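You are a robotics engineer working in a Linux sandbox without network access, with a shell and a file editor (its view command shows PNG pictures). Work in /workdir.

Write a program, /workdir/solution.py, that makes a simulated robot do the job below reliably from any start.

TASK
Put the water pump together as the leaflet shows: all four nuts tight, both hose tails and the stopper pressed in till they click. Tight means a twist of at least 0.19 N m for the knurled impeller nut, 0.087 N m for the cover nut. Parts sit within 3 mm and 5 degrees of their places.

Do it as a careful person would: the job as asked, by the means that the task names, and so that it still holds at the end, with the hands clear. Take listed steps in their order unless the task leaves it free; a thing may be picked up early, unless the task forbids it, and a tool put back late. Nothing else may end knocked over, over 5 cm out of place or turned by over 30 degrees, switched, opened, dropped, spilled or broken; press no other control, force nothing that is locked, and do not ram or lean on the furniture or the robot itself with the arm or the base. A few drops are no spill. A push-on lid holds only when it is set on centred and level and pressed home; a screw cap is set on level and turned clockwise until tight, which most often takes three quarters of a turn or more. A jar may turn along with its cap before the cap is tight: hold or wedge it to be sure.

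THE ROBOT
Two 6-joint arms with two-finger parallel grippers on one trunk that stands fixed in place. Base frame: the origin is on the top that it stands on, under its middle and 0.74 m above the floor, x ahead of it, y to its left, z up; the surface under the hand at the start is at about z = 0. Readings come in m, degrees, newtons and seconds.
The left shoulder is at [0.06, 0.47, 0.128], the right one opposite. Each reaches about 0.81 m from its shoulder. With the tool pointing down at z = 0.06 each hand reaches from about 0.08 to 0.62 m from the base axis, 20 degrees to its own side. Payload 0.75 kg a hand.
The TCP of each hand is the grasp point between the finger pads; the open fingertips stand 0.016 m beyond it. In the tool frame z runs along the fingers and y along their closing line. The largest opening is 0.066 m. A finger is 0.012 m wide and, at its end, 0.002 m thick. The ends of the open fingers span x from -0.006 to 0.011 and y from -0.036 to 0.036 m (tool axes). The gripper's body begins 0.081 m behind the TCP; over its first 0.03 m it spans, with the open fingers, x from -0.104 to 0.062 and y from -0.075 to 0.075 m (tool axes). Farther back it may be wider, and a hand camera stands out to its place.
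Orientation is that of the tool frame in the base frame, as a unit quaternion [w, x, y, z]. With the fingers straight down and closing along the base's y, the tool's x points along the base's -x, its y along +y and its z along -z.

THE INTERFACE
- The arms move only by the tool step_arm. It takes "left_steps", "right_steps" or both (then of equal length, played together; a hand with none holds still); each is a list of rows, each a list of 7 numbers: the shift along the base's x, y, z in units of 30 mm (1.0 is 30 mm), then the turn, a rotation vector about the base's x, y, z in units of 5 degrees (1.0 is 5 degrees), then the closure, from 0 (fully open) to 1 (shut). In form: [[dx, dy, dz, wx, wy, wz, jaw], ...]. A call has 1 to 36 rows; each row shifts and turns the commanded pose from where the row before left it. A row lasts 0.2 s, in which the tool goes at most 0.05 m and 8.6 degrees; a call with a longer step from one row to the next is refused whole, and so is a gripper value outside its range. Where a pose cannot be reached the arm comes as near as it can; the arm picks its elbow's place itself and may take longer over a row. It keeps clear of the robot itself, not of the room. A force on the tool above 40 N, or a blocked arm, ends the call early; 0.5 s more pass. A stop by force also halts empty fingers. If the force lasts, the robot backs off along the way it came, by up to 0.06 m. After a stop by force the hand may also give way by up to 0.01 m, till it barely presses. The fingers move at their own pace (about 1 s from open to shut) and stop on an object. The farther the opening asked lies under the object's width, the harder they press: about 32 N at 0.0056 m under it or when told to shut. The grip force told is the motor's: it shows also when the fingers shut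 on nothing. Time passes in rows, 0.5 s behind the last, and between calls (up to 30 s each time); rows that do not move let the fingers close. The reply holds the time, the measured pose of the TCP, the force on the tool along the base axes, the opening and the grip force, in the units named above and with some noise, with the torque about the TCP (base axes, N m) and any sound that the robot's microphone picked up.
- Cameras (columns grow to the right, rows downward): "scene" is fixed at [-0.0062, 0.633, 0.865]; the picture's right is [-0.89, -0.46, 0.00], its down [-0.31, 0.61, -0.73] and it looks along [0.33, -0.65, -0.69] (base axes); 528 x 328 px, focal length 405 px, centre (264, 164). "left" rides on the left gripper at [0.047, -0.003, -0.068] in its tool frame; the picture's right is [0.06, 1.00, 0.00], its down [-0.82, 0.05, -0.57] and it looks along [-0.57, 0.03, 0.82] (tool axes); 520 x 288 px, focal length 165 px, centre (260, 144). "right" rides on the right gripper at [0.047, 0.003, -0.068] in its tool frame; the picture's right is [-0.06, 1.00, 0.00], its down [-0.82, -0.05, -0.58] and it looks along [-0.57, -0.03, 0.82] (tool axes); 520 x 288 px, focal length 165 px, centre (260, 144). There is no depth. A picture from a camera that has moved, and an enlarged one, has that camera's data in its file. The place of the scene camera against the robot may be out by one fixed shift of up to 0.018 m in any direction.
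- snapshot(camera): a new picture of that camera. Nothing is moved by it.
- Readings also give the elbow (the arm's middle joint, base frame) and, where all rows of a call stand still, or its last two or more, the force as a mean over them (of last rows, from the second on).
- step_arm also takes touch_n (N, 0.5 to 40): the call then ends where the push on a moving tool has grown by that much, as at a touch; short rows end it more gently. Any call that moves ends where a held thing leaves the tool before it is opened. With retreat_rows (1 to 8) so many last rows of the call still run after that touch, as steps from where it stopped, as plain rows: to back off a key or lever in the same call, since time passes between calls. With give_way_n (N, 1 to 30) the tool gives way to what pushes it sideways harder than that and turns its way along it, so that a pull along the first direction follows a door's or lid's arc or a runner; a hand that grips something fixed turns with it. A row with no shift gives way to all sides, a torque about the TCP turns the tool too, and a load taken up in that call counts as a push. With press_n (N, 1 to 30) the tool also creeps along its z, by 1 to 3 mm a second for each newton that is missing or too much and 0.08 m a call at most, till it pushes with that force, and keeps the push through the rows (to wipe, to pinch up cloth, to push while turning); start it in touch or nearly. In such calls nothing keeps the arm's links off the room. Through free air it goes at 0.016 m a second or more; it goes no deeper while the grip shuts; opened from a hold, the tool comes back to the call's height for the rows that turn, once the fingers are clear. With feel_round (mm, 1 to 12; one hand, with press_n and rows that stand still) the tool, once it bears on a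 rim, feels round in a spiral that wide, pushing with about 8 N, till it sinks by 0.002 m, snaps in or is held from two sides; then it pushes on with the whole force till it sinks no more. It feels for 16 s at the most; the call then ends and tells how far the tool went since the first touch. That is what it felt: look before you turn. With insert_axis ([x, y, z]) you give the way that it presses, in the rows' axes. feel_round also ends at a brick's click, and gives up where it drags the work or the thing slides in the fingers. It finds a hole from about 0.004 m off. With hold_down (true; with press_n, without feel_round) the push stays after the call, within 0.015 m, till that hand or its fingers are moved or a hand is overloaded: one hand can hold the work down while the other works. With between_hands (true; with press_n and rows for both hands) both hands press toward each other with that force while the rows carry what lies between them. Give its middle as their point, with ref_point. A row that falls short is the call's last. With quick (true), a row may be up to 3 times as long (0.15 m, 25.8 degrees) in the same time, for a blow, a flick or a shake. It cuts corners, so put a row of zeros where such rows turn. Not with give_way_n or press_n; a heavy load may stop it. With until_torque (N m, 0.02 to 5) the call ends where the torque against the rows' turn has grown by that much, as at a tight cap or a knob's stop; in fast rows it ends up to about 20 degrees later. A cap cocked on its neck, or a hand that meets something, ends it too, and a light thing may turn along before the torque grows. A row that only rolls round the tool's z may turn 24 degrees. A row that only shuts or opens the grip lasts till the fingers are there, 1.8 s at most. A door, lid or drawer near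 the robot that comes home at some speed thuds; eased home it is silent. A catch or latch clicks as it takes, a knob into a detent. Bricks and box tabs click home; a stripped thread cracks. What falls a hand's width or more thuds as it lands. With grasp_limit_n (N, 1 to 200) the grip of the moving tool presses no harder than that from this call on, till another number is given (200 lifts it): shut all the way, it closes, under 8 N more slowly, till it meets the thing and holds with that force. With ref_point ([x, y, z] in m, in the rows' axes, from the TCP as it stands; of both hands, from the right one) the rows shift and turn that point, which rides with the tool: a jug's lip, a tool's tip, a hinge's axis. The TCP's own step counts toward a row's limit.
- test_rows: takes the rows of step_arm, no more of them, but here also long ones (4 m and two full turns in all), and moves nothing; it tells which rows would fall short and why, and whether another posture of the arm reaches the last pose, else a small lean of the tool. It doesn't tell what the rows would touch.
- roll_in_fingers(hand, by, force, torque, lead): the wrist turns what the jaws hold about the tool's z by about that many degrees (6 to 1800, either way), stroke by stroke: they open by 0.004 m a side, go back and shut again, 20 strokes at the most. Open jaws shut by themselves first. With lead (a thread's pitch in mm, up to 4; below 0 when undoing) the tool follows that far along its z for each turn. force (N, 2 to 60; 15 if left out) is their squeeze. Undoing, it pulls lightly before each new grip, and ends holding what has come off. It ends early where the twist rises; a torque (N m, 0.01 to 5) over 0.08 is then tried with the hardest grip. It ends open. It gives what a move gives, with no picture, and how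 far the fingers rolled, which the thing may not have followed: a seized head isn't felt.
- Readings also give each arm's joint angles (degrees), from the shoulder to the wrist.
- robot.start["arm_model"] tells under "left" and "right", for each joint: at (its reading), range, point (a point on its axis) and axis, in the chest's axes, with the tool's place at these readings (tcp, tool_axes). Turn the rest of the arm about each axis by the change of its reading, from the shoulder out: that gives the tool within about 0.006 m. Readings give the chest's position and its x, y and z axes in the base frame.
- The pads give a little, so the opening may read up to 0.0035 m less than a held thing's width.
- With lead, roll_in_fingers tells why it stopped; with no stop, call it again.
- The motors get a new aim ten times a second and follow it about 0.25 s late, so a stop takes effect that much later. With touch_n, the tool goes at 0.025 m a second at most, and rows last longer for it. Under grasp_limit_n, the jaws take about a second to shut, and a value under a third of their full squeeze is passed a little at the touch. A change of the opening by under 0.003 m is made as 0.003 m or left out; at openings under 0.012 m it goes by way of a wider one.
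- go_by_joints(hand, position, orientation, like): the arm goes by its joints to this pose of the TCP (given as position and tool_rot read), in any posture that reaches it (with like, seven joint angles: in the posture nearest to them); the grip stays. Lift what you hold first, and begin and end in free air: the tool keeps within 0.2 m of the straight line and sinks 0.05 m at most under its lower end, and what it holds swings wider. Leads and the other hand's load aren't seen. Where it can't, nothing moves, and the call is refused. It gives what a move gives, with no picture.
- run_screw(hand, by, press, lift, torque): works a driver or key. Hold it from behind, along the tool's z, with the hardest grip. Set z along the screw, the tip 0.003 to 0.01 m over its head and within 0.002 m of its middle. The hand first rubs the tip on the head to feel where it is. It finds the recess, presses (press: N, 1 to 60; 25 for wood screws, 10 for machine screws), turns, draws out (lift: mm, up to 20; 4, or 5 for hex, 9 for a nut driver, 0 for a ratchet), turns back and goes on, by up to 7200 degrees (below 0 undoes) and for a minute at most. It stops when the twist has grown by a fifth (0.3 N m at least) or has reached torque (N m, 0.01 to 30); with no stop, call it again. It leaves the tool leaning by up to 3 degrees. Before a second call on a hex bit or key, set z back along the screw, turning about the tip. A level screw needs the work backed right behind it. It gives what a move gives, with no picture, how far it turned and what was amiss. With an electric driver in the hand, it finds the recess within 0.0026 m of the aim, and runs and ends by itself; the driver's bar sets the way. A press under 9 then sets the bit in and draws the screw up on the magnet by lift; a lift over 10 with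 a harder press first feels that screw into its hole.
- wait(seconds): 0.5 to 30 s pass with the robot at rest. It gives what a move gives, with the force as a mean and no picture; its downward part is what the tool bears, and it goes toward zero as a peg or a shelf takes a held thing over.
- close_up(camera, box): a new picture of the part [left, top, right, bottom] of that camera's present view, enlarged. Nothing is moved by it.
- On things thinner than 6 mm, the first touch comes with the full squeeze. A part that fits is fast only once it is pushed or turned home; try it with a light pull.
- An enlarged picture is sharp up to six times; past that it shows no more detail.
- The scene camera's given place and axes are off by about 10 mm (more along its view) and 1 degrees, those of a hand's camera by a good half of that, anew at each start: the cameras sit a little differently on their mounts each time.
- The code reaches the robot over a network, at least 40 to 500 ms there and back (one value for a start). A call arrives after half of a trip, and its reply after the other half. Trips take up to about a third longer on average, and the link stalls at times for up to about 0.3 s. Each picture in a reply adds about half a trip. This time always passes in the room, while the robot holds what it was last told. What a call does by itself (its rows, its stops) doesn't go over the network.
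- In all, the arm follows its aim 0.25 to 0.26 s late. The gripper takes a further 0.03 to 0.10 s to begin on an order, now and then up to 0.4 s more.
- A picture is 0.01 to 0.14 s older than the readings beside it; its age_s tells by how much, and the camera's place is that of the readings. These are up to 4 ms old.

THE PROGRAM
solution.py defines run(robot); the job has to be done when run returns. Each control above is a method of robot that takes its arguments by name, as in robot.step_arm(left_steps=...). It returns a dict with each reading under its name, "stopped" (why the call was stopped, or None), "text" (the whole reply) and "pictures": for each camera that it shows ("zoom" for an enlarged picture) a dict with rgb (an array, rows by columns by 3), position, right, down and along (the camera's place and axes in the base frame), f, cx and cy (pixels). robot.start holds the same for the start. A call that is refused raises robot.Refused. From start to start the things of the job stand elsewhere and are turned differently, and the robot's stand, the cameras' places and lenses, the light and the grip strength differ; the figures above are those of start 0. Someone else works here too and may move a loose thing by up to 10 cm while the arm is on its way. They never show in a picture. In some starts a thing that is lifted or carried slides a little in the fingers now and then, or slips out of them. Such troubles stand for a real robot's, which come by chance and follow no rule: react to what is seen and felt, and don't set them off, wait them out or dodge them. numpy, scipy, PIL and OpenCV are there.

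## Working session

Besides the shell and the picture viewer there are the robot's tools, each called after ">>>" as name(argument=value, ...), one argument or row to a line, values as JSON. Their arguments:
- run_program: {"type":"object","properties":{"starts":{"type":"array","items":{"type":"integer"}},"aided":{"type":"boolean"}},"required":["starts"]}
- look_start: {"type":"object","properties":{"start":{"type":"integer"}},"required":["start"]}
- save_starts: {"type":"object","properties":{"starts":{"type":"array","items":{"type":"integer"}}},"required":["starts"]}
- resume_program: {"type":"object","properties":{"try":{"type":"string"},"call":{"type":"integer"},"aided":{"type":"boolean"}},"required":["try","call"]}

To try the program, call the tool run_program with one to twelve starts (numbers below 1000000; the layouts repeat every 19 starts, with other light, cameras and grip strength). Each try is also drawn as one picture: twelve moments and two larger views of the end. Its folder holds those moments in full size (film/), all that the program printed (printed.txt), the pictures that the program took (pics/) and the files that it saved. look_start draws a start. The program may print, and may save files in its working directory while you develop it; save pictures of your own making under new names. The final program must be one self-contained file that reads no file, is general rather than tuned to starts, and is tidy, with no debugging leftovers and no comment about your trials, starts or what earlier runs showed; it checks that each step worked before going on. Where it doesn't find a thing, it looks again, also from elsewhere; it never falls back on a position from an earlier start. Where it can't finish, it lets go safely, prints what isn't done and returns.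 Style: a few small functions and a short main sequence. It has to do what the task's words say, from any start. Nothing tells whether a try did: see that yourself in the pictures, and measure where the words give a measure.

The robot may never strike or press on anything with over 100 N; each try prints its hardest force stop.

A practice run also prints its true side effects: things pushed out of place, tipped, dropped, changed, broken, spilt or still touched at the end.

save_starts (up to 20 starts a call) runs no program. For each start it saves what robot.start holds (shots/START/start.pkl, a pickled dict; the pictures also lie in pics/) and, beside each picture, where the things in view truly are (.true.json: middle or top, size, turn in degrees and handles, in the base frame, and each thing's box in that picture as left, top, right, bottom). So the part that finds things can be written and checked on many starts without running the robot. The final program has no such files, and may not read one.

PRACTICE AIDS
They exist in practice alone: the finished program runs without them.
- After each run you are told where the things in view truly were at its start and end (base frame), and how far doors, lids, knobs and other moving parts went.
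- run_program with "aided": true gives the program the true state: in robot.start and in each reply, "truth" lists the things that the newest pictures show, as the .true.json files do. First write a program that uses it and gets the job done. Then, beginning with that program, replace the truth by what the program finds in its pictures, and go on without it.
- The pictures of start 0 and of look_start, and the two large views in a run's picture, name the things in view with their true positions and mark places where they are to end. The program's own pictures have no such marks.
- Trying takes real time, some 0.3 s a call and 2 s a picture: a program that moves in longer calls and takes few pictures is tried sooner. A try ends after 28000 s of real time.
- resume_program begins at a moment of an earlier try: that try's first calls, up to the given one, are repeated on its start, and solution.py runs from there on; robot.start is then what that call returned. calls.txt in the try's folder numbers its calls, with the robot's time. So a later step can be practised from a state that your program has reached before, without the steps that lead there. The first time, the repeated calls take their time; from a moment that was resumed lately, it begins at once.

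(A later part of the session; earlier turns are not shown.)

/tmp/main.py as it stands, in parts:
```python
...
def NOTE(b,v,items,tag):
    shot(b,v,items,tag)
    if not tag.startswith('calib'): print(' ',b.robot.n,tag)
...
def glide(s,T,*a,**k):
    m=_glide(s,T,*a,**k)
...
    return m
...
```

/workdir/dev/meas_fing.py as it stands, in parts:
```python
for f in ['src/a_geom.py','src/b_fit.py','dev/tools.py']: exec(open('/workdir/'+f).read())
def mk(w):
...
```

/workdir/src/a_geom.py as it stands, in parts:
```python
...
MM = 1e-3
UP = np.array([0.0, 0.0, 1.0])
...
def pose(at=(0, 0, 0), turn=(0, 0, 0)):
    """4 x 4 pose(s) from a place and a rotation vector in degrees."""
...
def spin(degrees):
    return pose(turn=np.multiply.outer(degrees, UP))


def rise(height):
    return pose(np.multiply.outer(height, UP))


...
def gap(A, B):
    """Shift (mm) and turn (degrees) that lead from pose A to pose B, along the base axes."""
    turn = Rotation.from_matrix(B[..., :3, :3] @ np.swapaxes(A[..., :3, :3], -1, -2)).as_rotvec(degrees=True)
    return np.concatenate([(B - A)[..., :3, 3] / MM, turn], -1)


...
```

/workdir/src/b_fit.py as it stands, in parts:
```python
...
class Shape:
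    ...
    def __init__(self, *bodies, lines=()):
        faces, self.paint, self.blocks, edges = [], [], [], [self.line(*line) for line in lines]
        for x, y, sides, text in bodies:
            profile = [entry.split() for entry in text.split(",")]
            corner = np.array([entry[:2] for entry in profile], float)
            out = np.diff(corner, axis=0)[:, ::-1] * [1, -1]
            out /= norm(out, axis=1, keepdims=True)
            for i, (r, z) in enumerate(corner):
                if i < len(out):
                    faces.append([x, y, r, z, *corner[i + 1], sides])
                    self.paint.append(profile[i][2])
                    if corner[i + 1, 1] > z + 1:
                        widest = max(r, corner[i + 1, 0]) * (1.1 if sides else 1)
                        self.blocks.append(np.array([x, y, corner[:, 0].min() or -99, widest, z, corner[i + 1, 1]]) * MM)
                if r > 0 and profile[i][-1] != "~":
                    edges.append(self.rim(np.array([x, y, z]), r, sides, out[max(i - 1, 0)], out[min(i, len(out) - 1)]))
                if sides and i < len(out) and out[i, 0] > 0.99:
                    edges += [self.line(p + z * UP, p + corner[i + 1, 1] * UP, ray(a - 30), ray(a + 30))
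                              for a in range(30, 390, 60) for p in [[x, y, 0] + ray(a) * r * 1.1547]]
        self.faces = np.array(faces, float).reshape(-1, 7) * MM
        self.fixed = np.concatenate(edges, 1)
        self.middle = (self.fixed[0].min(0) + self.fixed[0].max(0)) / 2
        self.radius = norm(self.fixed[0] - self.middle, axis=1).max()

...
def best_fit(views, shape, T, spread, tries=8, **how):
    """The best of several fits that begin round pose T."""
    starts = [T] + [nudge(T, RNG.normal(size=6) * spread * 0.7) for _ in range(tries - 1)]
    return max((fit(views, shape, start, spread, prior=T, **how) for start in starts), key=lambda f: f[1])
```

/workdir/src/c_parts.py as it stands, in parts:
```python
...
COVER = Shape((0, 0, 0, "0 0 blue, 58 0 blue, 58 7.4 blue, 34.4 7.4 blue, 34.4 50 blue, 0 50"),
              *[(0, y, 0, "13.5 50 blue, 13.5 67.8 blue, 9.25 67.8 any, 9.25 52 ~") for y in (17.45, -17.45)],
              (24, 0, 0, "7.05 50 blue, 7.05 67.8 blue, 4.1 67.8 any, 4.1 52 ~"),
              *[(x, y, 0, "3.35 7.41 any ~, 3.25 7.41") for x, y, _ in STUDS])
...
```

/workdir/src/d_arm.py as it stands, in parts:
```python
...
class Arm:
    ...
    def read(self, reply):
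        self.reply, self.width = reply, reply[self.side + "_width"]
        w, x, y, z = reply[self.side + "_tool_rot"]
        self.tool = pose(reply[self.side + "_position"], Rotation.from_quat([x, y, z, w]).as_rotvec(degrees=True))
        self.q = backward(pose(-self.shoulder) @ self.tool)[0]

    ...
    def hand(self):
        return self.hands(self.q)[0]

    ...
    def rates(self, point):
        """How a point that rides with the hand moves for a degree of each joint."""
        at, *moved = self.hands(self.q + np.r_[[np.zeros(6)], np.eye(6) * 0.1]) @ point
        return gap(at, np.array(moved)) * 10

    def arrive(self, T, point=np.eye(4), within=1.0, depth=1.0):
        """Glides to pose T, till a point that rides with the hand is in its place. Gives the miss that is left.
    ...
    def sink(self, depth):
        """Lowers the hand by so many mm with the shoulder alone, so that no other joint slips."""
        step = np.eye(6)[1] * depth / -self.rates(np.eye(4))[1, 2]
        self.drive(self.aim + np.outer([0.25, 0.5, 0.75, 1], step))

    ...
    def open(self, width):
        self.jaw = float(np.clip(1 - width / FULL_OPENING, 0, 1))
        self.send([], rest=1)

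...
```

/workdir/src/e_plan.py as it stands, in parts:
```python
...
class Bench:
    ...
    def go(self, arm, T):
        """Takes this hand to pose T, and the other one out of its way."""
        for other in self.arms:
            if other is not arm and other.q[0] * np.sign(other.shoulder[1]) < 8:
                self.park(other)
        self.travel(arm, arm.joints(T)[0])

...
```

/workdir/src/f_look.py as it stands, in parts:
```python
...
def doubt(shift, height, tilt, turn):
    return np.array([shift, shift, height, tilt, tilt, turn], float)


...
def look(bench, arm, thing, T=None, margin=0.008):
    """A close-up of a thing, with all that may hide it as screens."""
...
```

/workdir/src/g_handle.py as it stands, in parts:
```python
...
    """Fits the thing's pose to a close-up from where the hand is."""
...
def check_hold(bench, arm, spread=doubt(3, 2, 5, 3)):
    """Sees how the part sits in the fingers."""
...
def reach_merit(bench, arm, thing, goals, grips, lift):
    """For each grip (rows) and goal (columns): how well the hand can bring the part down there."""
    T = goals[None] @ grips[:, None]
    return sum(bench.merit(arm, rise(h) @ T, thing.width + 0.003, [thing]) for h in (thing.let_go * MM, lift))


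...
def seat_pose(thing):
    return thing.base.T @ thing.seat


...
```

```bash
cd /workdir && cat src/g_handle.py dev/common.py dev/dbg.py dev/mk.sh dev/build.py dev/m8.py
```

```text
# ---------------------------------------------------------------- picking and placing

LEANS = (0, 15, -15, 30, -30, 45, -45, 55, -55)
STANDOFF = 0.045


def locate(bench, arm, thing, spread, least=0.3):
    """Fits the thing's pose to a close-up from where the hand is."""
    view = look(bench, arm, thing, margin=1.5 * spread[0] * MM + 0.002)
    if thing is arm.held:
        thing.T = arm.hand @ arm.hold
    reach = view.f * spread[0] * MM / norm(thing.middle - view.T[:3, 3])
    T, share = best_fit([view], thing.shape, thing.T, spread, tries=24, reaches=[r for r in (24, 16, 10) if r < 2 * reach] + [6, 4, 3])
    NOTE(bench, view, [(thing.shape, T)], f"{thing.name} {share:.2f} {gap(thing.T, T)}")
    if share < least:
        raise Failed(f"the {thing.name} is not where it should be")
    thing.T = T


def check_hold(bench, arm, spread=doubt(3, 2, 5, 3)):
    """Sees how the part sits in the fingers."""
    thing = arm.held
    if abs(arm.width - thing.width + 0.0015) > 0.004:
        raise Failed(f"the {thing.name} is not in the fingers")
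    thing.T = arm.hand @ arm.hold
    locate(bench, arm, thing, spread)
    arm.hold = inv(arm.hand) @ thing.T


def reach_merit(bench, arm, thing, goals, grips, lift):
    """For each grip (rows) and goal (columns): how well the hand can bring the part down there."""
    T = goals[None] @ grips[:, None]
    return sum(bench.merit(arm, rise(h) @ T, thing.width + 0.003, [thing]) for h in (thing.let_go * MM, lift))


def choose_grip(bench, thing, goals, lift, leans=LEANS):
    """The best (merit, arm, grip) to take the thing from where it lies to one of the goals."""
    options = []
    for arm in bench.arms:
        grips, cost = thing.grips(leans)
        merit = sum(bench.merit(arm, thing.T @ grips @ rise(-back), thing.opening) for back in (0, STANDOFF)) - cost
        fit_to_pick = [i for i in np.argsort(-merit) if merit[i] > -np.inf]
        fit_to_pick = fit_to_pick[:30] + fit_to_pick[30::len(fit_to_pick) // 50 + 1]
        if fit_to_pick:
            merit = merit[fit_to_pick] + reach_merit(bench, arm, thing, goals, grips[fit_to_pick], lift).max(1)
            options.append((merit.max(), arm, grips[fit_to_pick[merit.argmax()]]))
    return max(options, key=lambda option: option[0], default=(-np.inf, None, None))


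def pick(bench, arm, thing, grip):
    arm.open(thing.opening)
    bench.go(arm, thing.T @ grip @ rise(-STANDOFF))
    locate(bench, arm, thing, doubt(5, 3, 3, 5))
    arm.glide(thing.T @ grip @ rise(-0.02), learn=True)
    locate(bench, arm, thing, doubt(3, 2, 2, 2))
    print('  at', arm.arrive(thing.T @ grip, within=0.7, depth=1))
    arm.shut(thing.force)
    print("  shut", arm.width, arm.reply[arm.side + "_grip_force"], gap(arm.hand, thing.T @ grip))
    arm.held, arm.hold = thing, inv(arm.hand) @ thing.T
    arm.glide(rise(0.05) @ arm.hand, 5)
    check_hold(bench, arm)


def release(arm):
    thing = arm.held
    thing.T = arm.hand @ arm.hold
    arm.relax()
    arm.open(min(thing.width + (0.004 if thing.let_go else 0.007), FULL_OPENING))
    arm.held = None


def seat_pose(thing):
    return thing.base.T @ thing.seat


def height_over_seat(bench, arm, thing):
    """Looks how far (mm) a part that was put on stands above its seat."""
    seat = seat_pose(thing)
    view = look(bench, arm, thing, seat @ rise(thing.entry * MM / 2), thing.entry * MM / 3 + 0.003)
    fits = [fit([view], thing.shape, seat @ rise(h * MM), doubt(1, 2, 1.5, 1), reaches=(10, 6, 4, 3))
            for h in np.arange(-1, thing.entry + 3, 1.5)]
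    T, share = max(fits, key=lambda f: f[1])
    NOTE(bench, view, [(thing.shape, T)], f"{thing.name} seat {share:.2f} {gap(seat, T)}")
    if share < 0.25:
        raise Failed(f"the {thing.name} is not on the pump")
    thing.T = T
    return gap(seat, T)[2]


def put_on(bench, arm, thing):
    """Threads the held part onto its seat, as far as it goes with a light push, and lets go."""
    lift = (thing.entry + 25) * MM
    seats = thing.seat @ thing.spins
    thing.seat = seats[reach_merit(bench, arm, thing, thing.base.T @ seats, inv(arm.hold)[None], lift)[0].argmax()]

    def over(height):
        return seat_pose(thing) @ rise(height * MM) @ inv(arm.hold)

    def height():
        return gap(seat_pose(thing), arm.hand @ arm.hold)[2]
    for _ in range(4):
        if thing.shape is COVER:
            above = over(thing.entry + 35)
            aside = pose(ray(np.arange(0, 360, 20)) * 0.11) @ above
            seen = carry(inv(aside @ arm.lens), [thing.base.middle])[:, 0]
            aside = aside[(bench.merit(arm, aside, arm.width) > -np.inf) & (np.abs(seen[:, 1] / seen[:, 2]) < 0.5)]
            bench.go(arm, nearest(arm, aside))
            locate(bench, arm, thing.base, doubt(3, 0.3, 0.15, 1))
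        bench.go(arm, over(thing.entry + 30))
        arm.glide(over(thing.entry + 16), learn=True)
        check_hold(bench, arm)
        if thing.shape is not COVER:
            locate(bench, arm, thing.base, doubt(2, 0.7, 0.3, 1))
        slope = arm.rates(arm.hold)[1, :3]
        print("  hover", arm.arrive(pose(slope / slope[2] * 0.004) @ over(thing.entry), arm.hold, 0.3, 1.8))
        for push in (height() - thing.entry - 1, 3, 2, 2):
            arm.sink(push)
            print("  sink", gap(seat_pose(thing), arm.hand @ arm.hold), arm.reply[arm.side + "_force"])
            if height() < thing.entry - 2.5 or arm.reply[arm.side + "_force"][2] > 9:
                break
        check_hold(bench, arm, doubt(1, 1, 3, 2))
        off = gap(seat_pose(thing), thing.T)
        print("  in", off)
        if off[2] < thing.entry - thing.bite:
            for level in [*np.arange(thing.entry - 10, thing.let_go + 1, -9), thing.let_go - 1]:
                if level < height() - 3:
                    miss = arm.glide(over(level), 3)
                    print("  lower", level, miss, arm.reply[arm.side + "_force"])
                    if miss[2] < -4:
                        break
            return release(arm)
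        arm.glide(over(thing.entry + 30))
    raise Failed(f"the {thing.name} does not go on")


def press(bench, thing, top, opening):
    """Pushes a part home with the fingertips on a face that lies so many mm above its foot."""
    turn, lean = np.array(list(product(range(0, 360, 15), (0, 8, -8, 16, -16, 24, -24, 32, -32)))).T
    tips = rise(top * MM) @ leaning(turn, lean) @ pose(np.outer(-4 * np.sign(lean), [MM, 0, 0]))
    seat, lift = seat_pose(thing), gap(seat_pose(thing), thing.T)[2] * MM
    merits = [sum(bench.merit(arm, seat @ rise(h) @ tips, opening, [thing, bench.motor]) for h in (0, lift + 0.03))
              - np.abs(lean) / 4 for arm in bench.arms]
    which, best = np.unravel_index(np.argmax(merits), np.shape(merits))
    arm = bench.arms[which]
    print("  press", arm.side, lean[best], np.max(merits))
    arm.open(opening)
    bench.go(arm, seat @ rise(lift + 0.04) @ tips[best])
    arm.glide(seat @ rise(lift + 0.025) @ tips[best], learn=True)
    lift = height_over_seat(bench, arm, thing) * MM
    home = aligned(thing.T) @ rise(-lift) @ tips[best]
    arm.arrive(rise(lift + 0.004) @ home, within=0.8, depth=2.5)
    aim, force = np.array([0, 0, lift + 0.004]), np.zeros(3)
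    for _ in range(30):
        aim += np.r_[0.12 * force[:2] * (force[2] > 10), -np.clip((33 - force[2]) / 3.5, 1, 6)] * MM
        arm.glide(pose(aim) @ home, 2)
        force = np.array(arm.reply[arm.side + "_force"])
        print("   push", aim * 1e3, gap(home, arm.hand), force)
        if force[2] > 32:
            break
    arm.glide(rise(lift + 0.035) @ home, 3)
    return arm
def NOTE(b,v,items,tag):
    shot(b,v,items,tag)
    if not tag.startswith('calib'): print(' ',b.robot.n,tag)
HEX=range(0,360,30)
def make_things():
    return [Thing('ring',RING,30,[5.5,7]),Thing('seal',SEAL,24,[7,9]),Thing('impeller',IMPELLER,57,[5.5,7]),Thing('knurled',KNURLED,26,[6,8]),
        Thing('gasket',GASKET,22.4,[2.5],reach=46.8,force=15),Thing('cover',COVER,62,[60],(0,180)),
        *[Thing(f'nut{i}',NUT,11.5,[11],HEX) for i in range(3)],
        Thing('black tail',hose_tail('black'),16,[37]),Thing('orange tail',hose_tail('orange'),16,[37]),Thing('stopper',STOPPER,14,[24]),Thing('strainer',STRAINER,25,[22])]
TN={'ring':'ceramic seal ring','seal':'sprung shaft seal','impeller':'brass impeller','knurled':'knurled impeller nut','gasket':'pump gasket','cover':'pump cover','nut':'cover nut','black tail':'black hose tail','orange tail':'orange hose tail','stopper':'priming stopper','strainer':'inlet strainer'}
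def from_truth(b,truth):
    truth=list(truth)
    m=[t for t in truth if t['name']=='pump motor'][0]['centre']
    b.motor.T=pose([m[0],m[1],FLANGE_TOP]); b.site=pose([m[0],m[1],FLANGE_TOP]); b.board=(b.site,(0.145,0,-0.131),(0.275,0.35,0.006))
    for th in b.things:
        c=[t for t in truth if t['name']==TN[th.name.rstrip('012')]]
        if not c: print('no truth',th.name); continue
        t=c[0]; truth.remove(t)
        R=spin(t['yaw']+90)@pose(turn=[0,t['tilt'],0]); th.T=pose(t['centre'])@R@pose(-th.shape.middle)

np.set_printoptions(precision=1)
VERB=[0]
_glide=Arm.glide
def glide(s,T,*a,**k):
    m=_glide(s,T,*a,**k)
    if VERB[0]: print('    g',s.robot.n,m,'bias',s.bias)
    return m
Arm.glide=glide

LOG=[]
_send=Arm.send
def send(s,commands,rest=0,**k):
    q0=s.q; _send(s,commands,rest,**k); r=s.reply
    LOG.append(dict(side=s.side,q0=q0,q=s.q,cmd=s.command,push=s.way,bias=s.bias,sag=s.sag,fr=s.friction,aim=s.aim,F=r[s.side+'_force'],M=r[s.side+'_torque'],held=s.held and s.held.name,n=s.robot.n))
    for k in r:
        if 'sound' in k or 'hear' in k: print('  SOUND',s.robot.n,k,r[k])
Arm.send=send
_dump=dump
def dump(): _dump(); pickle.dump(LOG,open('log.pkl','wb'))
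SPINS=spin(np.arange(0,360,15))
def begin(robot):
    b=Bench(Counted(robot)); b.things=make_things(); from_truth(b,TRUTH)
    T={t.name:t for t in b.things}
    def S(n,base,at,entry,spins=SPINS): t=T[n]; t.base=base; t.seat=pose(np.array(at)*MM); t.entry=entry; t.spins=spins
    S('ring',b.motor,(0,0,0),47); S('seal',b.motor,(0,0,9),38); S('impeller',b.motor,(0,0,23),24); S('knurled',b.motor,(0,0,37),10)
    S('gasket',b.motor,(0,0,0),30,spin(np.array([0,120,240]))); S('cover',b.motor,(0,0,3),27,spin(np.array([0])))
    for i in range(3): S(f'nut{i}',T['cover'],STUDS[i]+[0,0,7.4],19.6)
    S('black tail',T['cover'],(0,17.45,51.8),16); S('orange tail',T['cover'],(0,-17.45,51.8),16); S('stopper',T['cover'],(24,0,51.8),16)
    S('strainer',T['black tail'],(0,0,24),26)
    T['gasket'].let_go=25.5
    b.boxes=[(b.site,(0.07+x,0.245,-0.119),(0.006,0.066,0.006)) for x in (-.03,.03)]+[(b.site,(0.17,-0.135,-0.11),(0.017,0.052,0.015)),(b.site,(0.17,-0.25,-0.11),(0.008,0.067,0.008))]
    for n in ('nut0','nut1','nut2','knurled'): T[n].bite=0.7; T[n].let_go=T[n].entry-2
    if CK:
        for v in CK['things'].values():
            if v['seat'] is None: del v['seat']
        restore(b,CK)
    else:
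        for a in b.arms[::-1]:
            b.travel(a,np.array([np.copysign(25,a.shoulder[1]),-8,102,0,78,0.]))
            a.learn_lens(); calibrate(b,a)
        checkpoint(b,'cal')
    return b,{t.name:t for t in b.things}
def run(robot):
    try: main(*begin(robot))
    except Exception: print(traceback.format_exc()[-700:])
    dump()

def fetch(b,th,leans=LEANS):
    m,a,g=choose_grip(b,th,seat_pose(th)@th.spins,(th.entry+25)*MM,leans); print(th.name,round(m,1),a and (a.side,round(angle(g[:3,2],-UP)),g[:3,3]*1e3))
    pick(b,a,th,g); return a
def mount(b,th):
    a=fetch(b,th); put_on(b,a,th); a.glide(rise(0.05)@a.hand,5); return a,height_over_seat(b,a,th)
def extra(r): return [l for l in r['text'].split('\n') if not l.startswith(('left','right_','chest','t:'))]
def tru(b,name,cam='scene'):
    r=b.robot.snapshot(camera=cam)
    return [(t['centre'],t['yaw'],t['tilt']) for t in r.get('truth',[]) if t['name']==name]
def axis_grip(a,T,h,turn,lean=0):
    """hand pose with roll axis on the z of T at height h (mm)"""
    tip=a.frames(a.trim)[1]
    return T@rise(h*MM)@leaning(turn,lean)@rise(-tip[2,3])@tip
def refind(b,a,th):
    a.open(0.066); P=viewpoints(b,a,th.middle,[0.14],leans=(0,15,30)); b.go(a,nearest(a,P))
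    v=look(b,a,th,margin=0.012); F=[]
    for dy in range(-45,46,15):
      for roll in (0,20,40):
        T=nudge(th.T@pose(th.shape.middle),[0,0,0,0,0,dy])@spin(roll)@pose(-th.shape.middle)
        F.append(best_fit([v],th.shape,T,doubt(4,2,5,10),tries=4,reaches=(24,16,10,6,4,3)))
    T,s=max(F,key=lambda f:f[1]); NOTE(b,v,[(th.shape,T)],f'{th.name} refind {s:.2f} {gap(th.T,T)}'); th.T=T

# ================= development only
import pickle, base64, traceback, time, zlib
np.set_printoptions(precision=2,suppress=True,linewidth=170)
START0={'stopped': None, 't': 0.0, 'left_position': [0.3001, 0.4697, 0.3264], 'left_tool_rot': [-0.004, 0.001, 1.0, 0.001], 'left_force': [0.3, 0.3, -0.7], 'left_torque': [0.01, 0.04, -0.01], 'left_width': 0.0659, 'left_grip_force': 0.0, 'left_joint angles': [0.2, -19.2, 0.0, 90.7, -0.1, 109.0, 0.0], 'left_elbow': [0.0168, 0.4701, 0.431], 'right_position': [0.3049, -0.1818, 0.3287], 'right_tool_rot': [-0.004, 0.0, 1.0, -0.006], 'right_force': [-0.3, 0.2, -1.1], 'right_torque': [0.03, 0.02, 0.03], 'right_width': 0.0659, 'right_grip_force': 0.1, 'right_joint angles': [49.7, 8.4, 0.0, 59.6, 0.0, 112.8, 49.6], 'right_elbow': [0.1269, -0.3918, 0.416], 'chest position': [-0.0001, 0.0001, 0.1281], 'chest axes': [[1.0, 0.0004, 0.0], [-0.0004, 1.0, 0.0], [0.0, 0.0, 1.0]], 'pictures': {'scene': {'position': [-0.0062, 0.633, 0.865], 'right': [-0.89, -0.4559, 0.0], 'down': [-0.3127, 0.6105, -0.7277], 'along': [0.3318, -0.6476, -0.6859], 'f': 405.1, 'cx': 264.0, 'cy': 164.0, 'age_s': 0.046, 'rgb': None}, 'right': {'position': [0.2594, -0.1791, 0.3984], 'right': [0.0592, 0.9982, -0.0104], 'down': [0.822, -0.0429, 0.5678], 'along': [0.5663, -0.0422, -0.8231], 'f': 164.6, 'cx': 260.0, 'cy': 144.0, 'age_s': 0.043, 'rgb': None}, 'left': {'position': [0.2548, 0.4656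, 0.3948], 'right': [-0.0571, 0.9983, 0.0036], 'down': [0.8219, 0.0449, 0.568], 'along': [0.5669, 0.0354, -0.8231], 'f': 164.6, 'cx': 260.0, 'cy': 144.0, 'age_s': 0.038, 'rgb': None}}, 'arm_model': {'left': {'at': [0.2, -19.23, 0.0, 90.74, -0.08, 108.95, -0.02], 'range': [[-175.0, 175.0], [-104.0, 70.0], [0.0, 0.0], [2.0, 178.0], [-175.0, 175.0], [-105.0, 126.0], [-175.0, 175.0]], 'point': [[0.06, 0.47, -0.048], [0.06, 0.47, 0.0], [0.06, 0.47, 0.0], [0.0174, 0.4701, 0.3029], [0.2071, 0.4695, 0.3663], [0.3019, 0.4692, 0.398], [0.3011, 0.4693, 0.2933]], 'axis': [[0.0, 0.0, -1.0], [0.0035, 1.0, 0.0], [0.0, 0.0, 0.0], [0.0035, 1.0, 0.0], [-0.9484, 0.0033, -0.3171], [0.003, 1.0, 0.0014], [0.0081, -0.0014, 1.0]], 'slides': [False, False, False, False, False, False, False], 'tcp': [0.3004, 0.4694, 0.1983], 'tool_axes': [[-1.0, 0.0026, 0.0073], [0.0026, 1.0, 0.0014], [-0.0073, 0.0014, -1.0]]}, 'right': {'at': [49.67, 8.38, 0.0, 59.62, -0.05, 112.82, 49.59], 'range': [[-175.0, 175.0], [-104.0, 70.0], [0.0, 0.0], [2.0, 178.0], [-175.0, 175.0], [-105.0, 126.0], [-175.0, 175.0]], 'point': [[0.06, -0.47, -0.048], [0.06, -0.47, 0.0], [0.06, -0.47, 0.0], [0.1264, -0.3917, 0.2881], [0.2465, -0.2504, 0.363], [0.3065, -0.1797, 0.4005], [0.3056, -0.1809, 0.2958]], 'axis': [[0.0, 0.0, 1.0], [-0.7623, 0.6472, 0.0], [0.0, 0.0, 0.0], [-0.7623, 0.6472, 0.0], [0.6001, 0.7068, 0.3745], [-0.7621, 0.6475, -0.0008], [-0.0087, -0.0114, -0.9999]], 'slides': [False, False, False, False, False, False, False], 'tcp': [0.3048, -0.182, 0.2008], 'tool_axes': [[-1.0, -0.0002, 0.0079], [-0.0003, 0.9999, -0.0114], [-0.0079, -0.0114, -0.9999]]}}}
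for _p in START0['pictures'].values(): _p['rgb']=np.zeros((288,520,3),np.uint8)
class Counted:
    def __init__(s,r,n=0): s.r=r; s.n=n; s.start=START0 if CK else r.start; s.Refused=r.Refused; s.t=0
    def __getattr__(s,k):
        f=getattr(s.r,k)
        def call(**kw):
            s.n+=1; out=f(**kw); s.t=out.get('t',s.t)
            if out.get('stopped'): print('  STOP',s.n,k,out['stopped'])
            return out
        return call
def draw(v,items,sc=1,col=(255,0,255)):
    im=cv2.resize(v.rgb,None,fx=sc,fy=sc,interpolation=cv2.INTER_CUBIC)
    for sh,T in items:
        for u in (v.pixels(carry(T,v.match(sh,T,3)[0]))+.5)*sc-.5:
            cv2.circle(im,tuple(np.round(u*4).astype(int).tolist()),2,col,-1,cv2.LINE_AA,2)
    return im
SHOTS=[]
def shot(b,v,items,tag):
    n=b.robot.n; im=draw(v,items); t=f'{n} {tag}'
    cv2.putText(im,t,(3,12),cv2.FONT_HERSHEY_SIMPLEX,0.42,(0,0,0),3); cv2.putText(im,t,(3,12),cv2.FONT_HERSHEY_SIMPLEX,0.42,(255,255,0),1)
    cv2.imwrite(f's{n:04d}_{tag.split()[0]}.png',im[...,::-1])
    SHOTS.append(dict(n=n,tag=tag,name=tag.split()[0],rgb=v.rgb,f=v.f,cx=v.centre[0]+.5,cy=v.centre[1]+.5,T=v.T,fingers=v.fingers,poses=[T for _,T in items]))
def dump(): pickle.dump(SHOTS,open('shots.pkl','wb'))
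def checkpoint(b,tag,**extra):
    A=[{k:(v.name if isinstance(v,Thing) else v) for k,v in vars(a).items() if k not in('robot','reply')} for a in b.arms]
    st=dict(n=b.robot.n,arms=A,things={t.name:{k:v for k,v in vars(t).items() if k in('T','seat')} for t in [b.motor,*b.things]},
            rest={k:v for k,v in vars(b).items() if k in('board','site')},extra=extra,rng=RNG.bit_generator.state)
    pickle.dump(st,open(f'ck_{tag}.pkl','wb')); print('CK',tag,'call',b.robot.n,'t',b.robot.t)
def restore(b,st):
    by={t.name:t for t in [b.motor,*b.things]}
    for k,v in st['things'].items(): vars(by[k]).update(v)
    for a,d in zip(b.arms,st['arms']): vars(a).update(d); a.held=by.get(a.held)
    vars(b).update(st['rest']); b.robot.n=st['n']; RNG.bit_generator.state=st['rng']
#!/bin/bash
# mk.sh main.py start [checkpoint]
cd /workdir
python - <<P > /tmp/main.py
import pickle
print('TRUTH=',pickle.load(open('dev/truths.pkl','rb'))[$2%19]); print(open('dev/common.py').read()); print(open('$1').read())
P
python dev/build.py /tmp/main.py $3
# usage: build.py main.py [checkpoint.pkl]
import sys,glob,base64,zlib,pickle
src=''.join(open(f).read() for f in sorted(glob.glob('/workdir/src/*.py')))
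if len(sys.argv)>1:
    src+=open('/workdir/dev/dbg.py').read()
    ck='None'
    if len(sys.argv)>2:
        raw=open(sys.argv[2],'rb').read(); ck='pickle.loads(zlib.decompress(base64.b64decode(%r)))'%base64.b64encode(zlib.compress(raw)); print('resume at call',pickle.loads(raw)['n'])
    src+='\nCK=%s\n'%ck+open(sys.argv[1]).read()
compile(src,'solution.py','exec'); open('/workdir/solution.py','w').write(src); print(len(src.splitlines()),'lines')
def main(b,T):
    th=T['nut1']; a=b.arms[1]
    seats=th.seat@th.spins
    th.seat=seats[reach_merit(b,a,th,th.base.T@seats,inv(a.hold)[None],(th.entry+25)*MM)[0].argmax()]
    over=lambda h: seat_pose(th)@rise(h*MM)@inv(a.hold)
    where=lambda: gap(seat_pose(th),a.hand@a.hold)
    for i,(dx,dy) in enumerate([(0,0),(1.2,0),(0,-1.2),(-1,1)]):
        b.go(a,over(50)); a.glide(over(36),learn=True); check_hold(b,a); locate(b,a,th.base,doubt(2,.7,.3,1))
        a.arrive(pose([dx*MM,dy*MM,0])@over(22.5),a.hold,0.6,1.5); print('hover',where()); t=b.robot.t
        r=b.robot.step_arm(right_steps=[[0]*6+[1.]]*3,press_n=5,feel_round=3,insert_axis=[0,0,-1]); a.read(r)
        print(extra(r),where(),r['right_force'],b.robot.t-t); check_hold(b,a,doubt(1,1,3,2)); print('in',where())
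        a.aim=a.q; a.bias=a.way=np.zeros(6); a.command=a.lead(a.q); a.adrift=True
        a.glide(rise(0.03)@a.hand)
```

```bash
cd /workdir && ls runs/038_start0 runs/038_start0/* | head -60; cat runs/038_start0/printed.txt; cat dev/mont.py dev/off.py; cat dev/m3.py dev/m4.py
```

```text
runs/038_start0/calls.txt
runs/038_start0/film.png
runs/038_start0/log.pkl
runs/038_start0/printed.txt
runs/038_start0/s0411_nut1.png
runs/038_start0/s0412_cover.png
runs/038_start0/s0417_nut1.png
runs/038_start0/s0422_nut1.png
runs/038_start0/s0423_cover.png
runs/038_start0/s0429_nut1.png
runs/038_start0/s0434_nut1.png
runs/038_start0/s0435_cover.png
runs/038_start0/s0438_nut1.png
runs/038_start0/s0443_nut1.png
runs/038_start0/s0444_cover.png
runs/038_start0/s0450_nut1.png
runs/038_start0/shots.pkl
runs/038_start0/solution.py

runs/038_start0:
calls.txt
film
film.png
log.pkl
pics
printed.txt
s0411_nut1.png
s0412_cover.png
s0417_nut1.png
s0422_nut1.png
s0423_cover.png
s0429_nut1.png
s0434_nut1.png
s0435_cover.png
s0438_nut1.png
s0443_nut1.png
s0444_cover.png
s0450_nut1.png
shots.pkl
solution.py

runs/038_start0/film:
00_620s.png
01_620s.png
02_653s.png
03_653s.png
04_653s.png
05_688s.png
06_688s.png
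07_725s.png
08_725s.png
09_725s.png
10_725s.png
11_725s.png

runs/038_start0/pics:
465_zoom.json
465_zoom.png
468_zoom.json
468_zoom.png
  411 nut1 0.81 [-0.1 -1.5  0.6  0.8  0.4  0.4]
  412 cover 0.79 [ 0.7 -0.1 -0.   0.   0.2  0.3]
   hops 2 0.5542736108676392
hover [ 0.5 -0.3 22.4  0.3 -0.2  0. ]
  STOP 416 step_arm stopped in row 3 (right hand): it sank and bears again, or is held from two sides; the commanded pose is now the measured one
["right joints allow a turn about the tool's z of: [280.0, -60.0]", 'the right tool went since the first touch: [-0.003, -0.0026, -0.0139]', 'stopped in row 3 (right hand): it sank and bears again, or is held from two sides; the commanded pose is now the measured one'] [-1.6 -1.5  5.6  1.4 -0.9 -1.5] [-1.4, 0.7, 1.4] 10.200000000000045
  417 nut1 0.74 [ 0.5  0.1  0.2 -0.1  0.8  1.3]
in [-0.8 -1.1  6.2  1.4 -0.1 -0.3]
  422 nut1 0.71 [ 0.2 -0.1 -0.1 -0.1 -1.1  1.5]
  423 cover 0.72 [-0.5  0.3  0.2  0.   0.   0. ]
   hops 3 0.488345098817433
hover [ 1.4 -0.4 21.4  0.   0.1 -0.3]
  STOP 428 step_arm stopped in row 3 (right hand): it sank and bears again, or is held from two sides; the commanded pose is now the measured one
["right joints allow a turn about the tool's z of: [280.0, -60.0]", 'the right tool went since the first touch: [0.0093, -0.0043, -0.0198]', 'stopped in row 3 (right hand): it sank and bears again, or is held from two sides; the commanded pose is now the measured one'] [12.8 -2.5 -1.   1.4 -1.4 -0.2] [0.4, 0.2, 0.7] 11.599999999999909
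  429 nut1 0.48 [ 1.  -0.7  0.9  0.5  0.5  0.4]
in [13.6 -2.9  0.4  2.  -0.8  0. ]
  434 nut1 0.54 [-0.1 -0.8 -0.  -0.1 -0.4  0.3]
  435 cover 0.80 [-0.  -0.3 -0.3 -0.  -0.  -0.1]
   hops 0 0.4872994117301549
hover [ 0.5 -1.3 22.2 -0.2 -0.1  0.3]
  STOP 437 step_arm stopped in row 3 (right hand): it sank and bears again, or is held from two sides; the commanded pose is now the measured one
["right joints allow a turn about the tool's z of: [280.0, -60.0]", 'the right tool went since the first touch: [-0.0005, -0.0012, -0.0127]', 'stopped in row 3 (right hand): it sank and bears again, or is held from two sides; the commanded pose is now the measured one'] [ 0.8 -1.7  5.7  1.  -0.7  0.4] [0.7, -2.1, 3.2] 5.099999999999909
  438 nut1 0.51 [-0.1 -0.1  0.   0.1  0.2  0.1]
in [ 0.6 -1.5  6.3  1.3 -0.5  0.4]
  443 nut1 0.54 [ 0.1  0.2 -0.1 -0.2 -0.2  0.1]
  444 cover 0.78 [0.1 0.3 0.1 0.  0.  0. ]
   hops 3 0.4102634337107343
hover [-1.3  1.2 22.1  0.2  0.  -0. ]
  STOP 449 step_arm stopped in row 3 (right hand): it sank and bears again, or is held from two sides; the commanded pose is now the measured one
["right joints allow a turn about the tool's z of: [280.0, -60.0]", 'the right tool went since the first touch: [-0.0076, 0.0047, -0.0088]', 'stopped in row 3 (right hand): it sank and bears again, or is held from two sides; the commanded pose is now the measured one'] [-7.   7.3 10.   1.3 -1.8  0.2] [1.0, 1.1, 0.9] 8.600000000000023
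  450 nut1 0.59 [ 1.   0.1  0.1  0.2 -0.2  0.5]
in [-6.   7.8 10.7  1.7 -2.   0.5]
import sys
from PIL import Image, ImageDraw
import os
# usage: mont.py cols scale files...
cols=int(sys.argv[1]); sc=float(sys.argv[2]); fs=sys.argv[3:]
ims=[]
for f in fs:
    rot=f.endswith('@'); f=f.rstrip('@')
    im=Image.open(f).convert('RGB')
    if rot: im=im.rotate(180)
    im=im.resize((int(im.width*sc),int(im.height*sc)),Image.LANCZOS); ImageDraw.Draw(im).text((3,2),os.path.basename(f)[:-4],fill=(255,255,0)); ims.append(im)
w=max(i.width for i in ims)+2; h=max(i.height for i in ims)+2
W=Image.new('RGB',(w*cols,h*((len(ims)+cols-1)//cols)))
for i,im in enumerate(ims): W.paste(im,((i%cols)*w,(i//cols)*h))
W.save('/tmp/v.png'); print(W.size)
import glob
for f in sorted(glob.glob('/workdir/src/*.py')): exec(open(f).read())
exec(open('/workdir/dev/tools.py').read())
def shots(run): 
    out={}
    for s in pickle.load(open(f'/workdir/runs/{run}/shots.pkl','rb')):
        v=View(s,s['T'],s['fingers']); v.poses=s['poses']; v.tag=s['tag']; v.name=s['name']; out[s['n']]=v
    return out
def ck(run,tag): return pickle.load(open(f'/workdir/runs/{run}/ck_{tag}.pkl','rb'))
SPINS=spin(np.arange(0,360,15))
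def mount(b,th,z,entry,stages):
    lift=(entry+25)*MM
    m,a,g=choose_grip(b,th,b.motor.T@rise(z*MM)@SPINS,lift); print(th.name,m,a and a.side,angle(g[:3,2],-UP),g[:3,3]*1e3)
    pick(b,a,th,g)
    seats=rise(z*MM)@SPINS
    seat=seats[reach_merit(b,a,th,b.motor.T@seats,inv(a.hold)[None],lift)[0].argmax()]
    b.go(a,b.motor.T@seat@rise(lift)@inv(a.hold))
    a.glide(b.motor.T@seat@rise(lift-0.011)@inv(a.hold))
    check_hold(b,a); locate(b,a,b.motor,doubt(2,2,1,1))
    a.settle(b.motor.T@seat@rise((entry+3)*MM)@inv(a.hold))
    lower(a,b.motor.T@seat,stages)
    v=look(b,a,b.motor,margin=-.03); NOTE(b,v,[],'low')
    release(a)
    a.glide(rise(0.05)@a.hand,5)
    locate(b,a,th,doubt(1,3,2,1),0); print(th.name,'seat',gap(b.motor.T@seat,th.T))
def run(robot):
    b=Bench(Counted(robot)); b.things=make_things(); from_truth(b,TRUTH); T={t.name:t for t in b.things}
    try:
        if CK: restore(b,CK)
        else:
          for a in b.arms[::-1]:
            b.travel(a,np.array([np.copysign(25,a.shoulder[1]),-8,102,0,78,0.]))
            a.anchor(); a.learn_lens()
            calibrate(b,a)
          checkpoint(b,'cal')
        VERB[0]=1; mount(b,T['ring'],0,47,[41,28,14,2]); checkpoint(b,'ring')
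        mount(b,T['seal'],9,38,[32,19,2]); checkpoint(b,'seal')
        mount(b,T['impeller'],23,24,[18,8,2]); checkpoint(b,'imp')
    except Exception: traceback.print_exc()
    dump()
def run(robot):
    b=Bench(Counted(robot)); b.things=make_things(); from_truth(b,TRUTH); log=[]
    try:
        a=b.arms[1]
        for q0 in ([50,15,58,0,85,0.],[20,-5,92,10,88,30.]):
          b.travel(a,np.array(q0)); a.anchor(); T0=a.hands(np.array(q0))[0]
          lag={1:np.array([.1,0,.1,.15,.1,.2]),-1:np.array([-.1,-1.9,-.5,-.15,-.2,-.2])}
          def go(T,pace):
            s=a.hands(a.aim)[0]; st=gap(s,T); n=int(norm(st[:3])/pace)+1
            path=a.joints(np.array([nudge(s,st*(i+1)/n) for i in range(n)])); d=np.diff([a.aim,*path],axis=0)
            a.send(path+np.where(d>0,lag[1],lag[-1])); a.aim=path[-1]; return gap(T,a.hand)
          for dist,pace in((24,1),(24,3),(24,8),(8,1),(8,3)):
            E=[]
            for i in range(7):
                T=nudge(T0,np.r_[RNG.normal(size=3)*.7,0,0,0])
                go(rise(dist*MM)@T,8); E.append(go(T,pace))
            E=np.array(E); print(dist,pace,'mean',E.mean(0).round(2).tolist(),'sd',E.std(0).round(2).tolist())
    except Exception: traceback.print_exc()
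```

```bash
cd /workdir && python dev/mont.py 2 1.3 runs/038_start0/s0411_nut1.png runs/038_start0/s0417_nut1.png runs/038_start0/s0438_nut1.png runs/038_start0/s0429_nut1.png
```

```text
(1356, 752)
```

View /tmp/v.png

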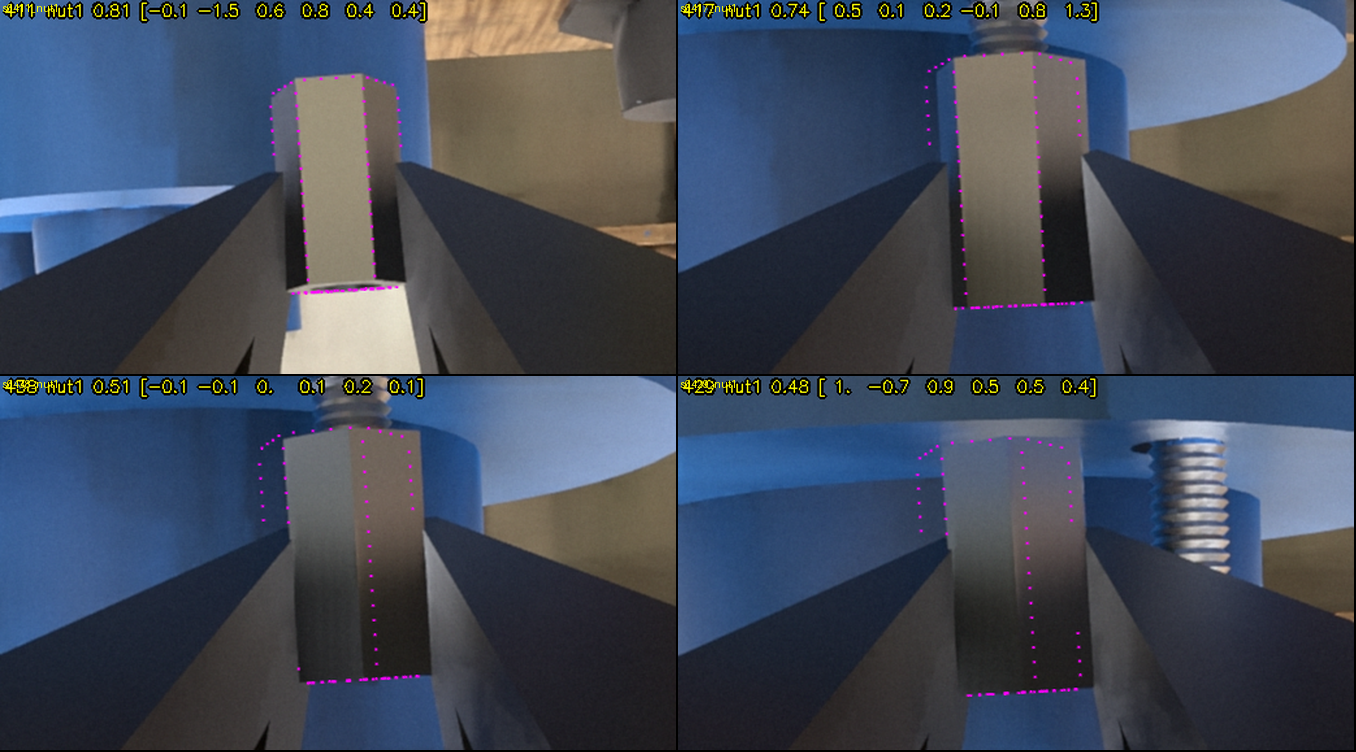

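```bash
cd /workdir && python - <<'E'
import re
s=open('src/g_handle.py').read()
s=s.replace("""    T, share = best_fit([view], thing.shape, thing.T, spread, tries=24, reaches=[r for r in (24, 16, 10) if r < 2 * reach] + [6, 4, 3])
""","""    reaches, spins = [r for r in (24, 16, 10) if r < 2 * reach] + [6, 4, 3], (0, 15, 30, -15) if thing.shape.sided else [0]
    T, share = max((best_fit([view], thing.shape, thing.T @ spin(a), spread, tries=24 // len(spins), reaches=reaches)
                    for a in spins), key=lambda f: f[1])
""")
open('src/g_handle.py','w').write(s)
s=open('src/b_fit.py').read()
s=s.replace("""        self.fixed = np.concatenate(edges, 1)
""","""        self.fixed, self.sided = np.concatenate(edges, 1), self.faces[:, 6].any()
""")
open('src/b_fit.py','w').write(s)
E
cat > dev/m8.py <<'E'
def main(b,T):
    th=T['nut1']; a=b.arms[1]
    seats=th.seat@th.spins
    th.seat=seats[reach_merit(b,a,th,th.base.T@seats,inv(a.hold)[None],(th.entry+25)*MM)[0].argmax()]
    over=lambda h: seat_pose(th)@rise(h*MM)@inv(a.hold)
    where=lambda: gap(seat_pose(th),a.hand@a.hold)
    for rnd in range(3):
        b.go(a,over(50)); a.glide(over(34),learn=True); check_hold(b,a,doubt(2,1,3,3)); locate(b,a,th.base,doubt(2,.7,.3,1))
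        sight=seat_pose(th)[:3,3]-(a.hand@a.lens)[:3,3]; sight[2]=0; sight/=norm(sight); side=np.cross(UP,sight); print('sight',sight,'hold',a.hold[:3,3]*1e3,a.width)
        for u in (0,1,-1,2,-2,.5,-.5,1.5,-1.5):
            slope = a.rates(a.hold)[1, :3]
            a.arrive(pose(slope / slope[2] * 0.004+sight*u*MM) @ over(th.entry), a.hold, 0.3, 1.8)
            for push in (where()[2] - th.entry - 1, 3, 2, 2):
                a.sink(push)
                if push==3: w1=where()
                if where()[2] < th.entry - 3 or a.reply["right_force"][2] > 9: break
            w=where(); print('PECK',u,np.array([w1[:3]@sight,w1[:3]@side,w1[2]]),np.array([w[:3]@sight,w[:3]@side,w[2]]),a.reply["right_force"],'IN' if w[2]<th.entry-2.5 else '')
            if u==0: v=look(b,a,th,a.hand@a.hold@rise(-.008),margin=.008); NOTE(b,v,[(th.shape,a.hand@a.hold),(COVER,th.base.T)],'touch')
            a.glide(over(34),3)
E
dev/mk.sh dev/m8.py 0 runs/034_start0/ck_npick.pkl
```

```text
resume at call 408
1058 lines
```

>>> resume_program(
  try="034_start0",
  call=408,
)

```text
start 0: the program ran to its end; ended at 1248 s after 295 calls; force stops 0; side effects: wet end nut1 is still touched; picture: runs/039_start0/film.png
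truly, at the start (base frame, m): ceramic seal ring middle [0.312, 0.094, 0.016], turned -84.0 degrees; sprung shaft seal middle [0.438, 0.002, 0.019], turned -85.0 degrees; brass impeller middle [0.202, 0.141, 0.019], turned 12.0 degrees; pump gasket middle [0.4, 0.095, 0.026], turned -90.0 degrees; pump cover middle [0.364, -0.424, 0.046], turned -46.0 degrees; inlet strainer middle [0.369, -0.277, 0.028], turned 25.0 degrees; knurled impeller nut middle [0.48, -0.179, 0.018], turned 180.0 degrees; cover nut middle [0.282, 0.016, 0.017], turned -177.0 degrees; cover nut middle [0.422, -0.238, 0.017], turned -177.0 degrees; cover nut middle [0.495, -0.133, 0.017], turned -176.0 degrees; black hose tail middle [0.17, -0.347, 0.014], turned 62.0 degrees; orange hose tail middle [0.491, -0.069, 0.026], turned 33.0 degrees; priming stopper middle [0.203, -0.145, 0.019], turned 133.0 degrees; pump motor middle [0.33, -0.15, 0.098], turned -90.0 degrees; pump work board middle [0.475, -0.15, 0.006], turned -90.0 degrees; nut driver middle [0.5, -0.35, 0.027], turned -90.0 degrees
truly, at the end (base frame, m): pump gasket middle [0.33, -0.151, 0.139], turned -90.0 degrees; pump cover middle [0.331, -0.149, 0.174], turned -90.0 degrees; cover nut middle [0.282, 0.016, 0.017], turned -174.0 degrees; cover nut middle [0.306, -0.19, 0.192], turned -88.0 degrees; black hose tail middle [0.17, -0.347, 0.014], turned 62.0 degrees; orange hose tail middle [0.491, -0.069, 0.026], turned 34.0 degrees; priming stopper middle [0.203, -0.145, 0.019], turned 133.0 degrees; pump motor middle [0.33, -0.15, 0.098], turned -90.0 degrees; pump work board middle [0.475, -0.15, 0.006], turned -90.0 degrees; nut driver middle [0.5, -0.35, 0.027], turned -90.0 degrees; gasket rest middle [0.4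, 0.095, 0.018], turned -90.0 degrees; pump leaflet middle [0.644, -0.02, 0.145], turned -90.0 degrees
  hops 4 0.26532673310101534
PECK 2 [ 2.7  0.  19.1] [ 3.5 -0.4 18.9] [-5.8, -3.0, 6.2] 
   hops 3 0.210092099379153
PECK -2 [-1.8  0.1 18.4] [-1.9  0.8 14.4] [-6.1, -4.3, 2.5] IN
   hops 3 0.12235406637232335
PECK 0.5 [ 0.9 -0.5 19. ] [ 1.2 -0.7 19. ] [-7.1, -3.7, 6.6] 
   hops 6 0.3284731157353822
PECK -0.5 [ 0.  -0.7 19.1] [ 0.4 -1.  19.1] [-1.0, -2.4, 8.0] 
   hops 2 0.2884709645043035
PECK 1.5 [ 1.9  0.6 19. ] [ 3.5  0.1 18.9] [-6.5, -2.3, 6.4] 
   hops 4 0.32714086553129873
PECK -1.5 [-1.8 -0.3 18.7] [-1.9  0.5 14.8] [-6.0, -3.7, 0.2] IN
  504 nut1 0.81 [-0.1 -0.4  0.1  0.2  0.1  0.2]
  505 cover 0.75 [ 0.2  0.4 -0.1  0.   0.   0.1]
sight [0. 1. 0.] hold [11.   0.2  3.5] 0.0102
   hops 10 0.11063570367681604
PECK 0 [ 0.6 -0.4 19. ] [ 1.5 -0.6 19.1] [-4.8, -0.6, 6.7] 
  521 touch
   hops 4 0.3980433856793551
PECK 1 [ 0.4 -0.3 18.9] [ 1.4 -0.9 19. ] [-6.7, -4.2, 6.5] 
   hops 3 0.12540107031643297
PECK -1 [-0.7 -0.1 18.9] [ 0.6 -0.8 18.9] [-7.3, -2.9, 6.8] 
   hops 3 0.3168046523533412
PECK 2 [ 2.4 -0.5 19. ] [ 3.3 -1.1 19. ] [-5.0, -2.4, 5.8] 
   hops 0 0.1596513810960869
PECK -2 [-1.8 -0.3 19.5] [-1.4 -0.4 19. ] [-6.1, -4.5, 6.4] 
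   hops 3 0.2662684365645862
PECK 0.5 [ 0.6 -0.8 19. ] [ 1.6 -1.2 19. ] [-2.8, -0.7, 6.5] 
   hops 2 0.16351123376936091
PECK -0.5 [ 0.3 -0.3 19. ] [ 0.9 -0.7 19. ] [-4.1, -1.3, 6.9] 
   hops 4 0.06028231756211087
PECK 1.5 [ 2.7 -0.7 18.8] [ 3.5 -1.2 19.1] [-4.8, -2.8, 7.0] 
   hops 1 0.2855399584912192
PECK -1.5 [-2.2  0.1 18.8] [-1.1 -0.6 19. ] [-4.8, -3.6, 6.7] 
  593 nut1 0.73 [ 0.   0.3 -0.  -0.1 -0.1  0.4]
  594 cover 0.78 [ 0.1 -0.3 -0.1 -0.   0.   0.1]
sight [0.1 1.  0. ] hold [10.9  0.1  3.7] 0.0102
   hops 6 0.4456013674444096
PECK 0 [ 0.7 -1.8 19. ] [ 1.9 -2.3 19. ] [-5.3, -2.5, 8.6] 
  606 touch
   hops 7 0.16724822412548002
PECK 1 [ 1.8 -0.3 18.9] [ 2.3 -0.5 18.8] [-7.3, -2.7, 6.4] 
   hops 13 0.4582031069762877
PECK -1 [-1.1 -0.8 18.8] [ 0.4 -1.5 18.8] [-7.4, -3.7, 6.0] 
   hops 8 0.3134857166462386
PECK 2 [ 1.5  0.1 19. ] [ 2.6  0.2 19. ] [-2.0, -1.8, 5.7] 
   hops 4 0.17718572918615746
PECK -2 [-1.1 -1.  18.9] [ 0.3 -1.3 18.9] [-3.2, -3.0, 7.8] 
   hops 5 0.35328205837701293
PECK 0.5 [ 0.8 -0.1 18.7] [ 1.3 -0.3 18.7] [-3.9, -3.2, 5.9] 
   hops 0 0.28120728788076393
PECK -0.5 [-0.1 -0.6 18.9] [ 0.4 -1.2 19. ] [-4.8, -1.9, 6.9] 
   hops 3 0.18041434657523714
PECK 1.5 [ 1.4 -0.4 19. ] [ 3.  -0.9 19. ] [-7.4, -2.7, 8.6] 
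   hops 8 0.3771809769767495
PECK -1.5 [-0.7 -0.7 19. ] [-0.2 -0.8 18.9] [-5.4, -2.6, 6.4]
```

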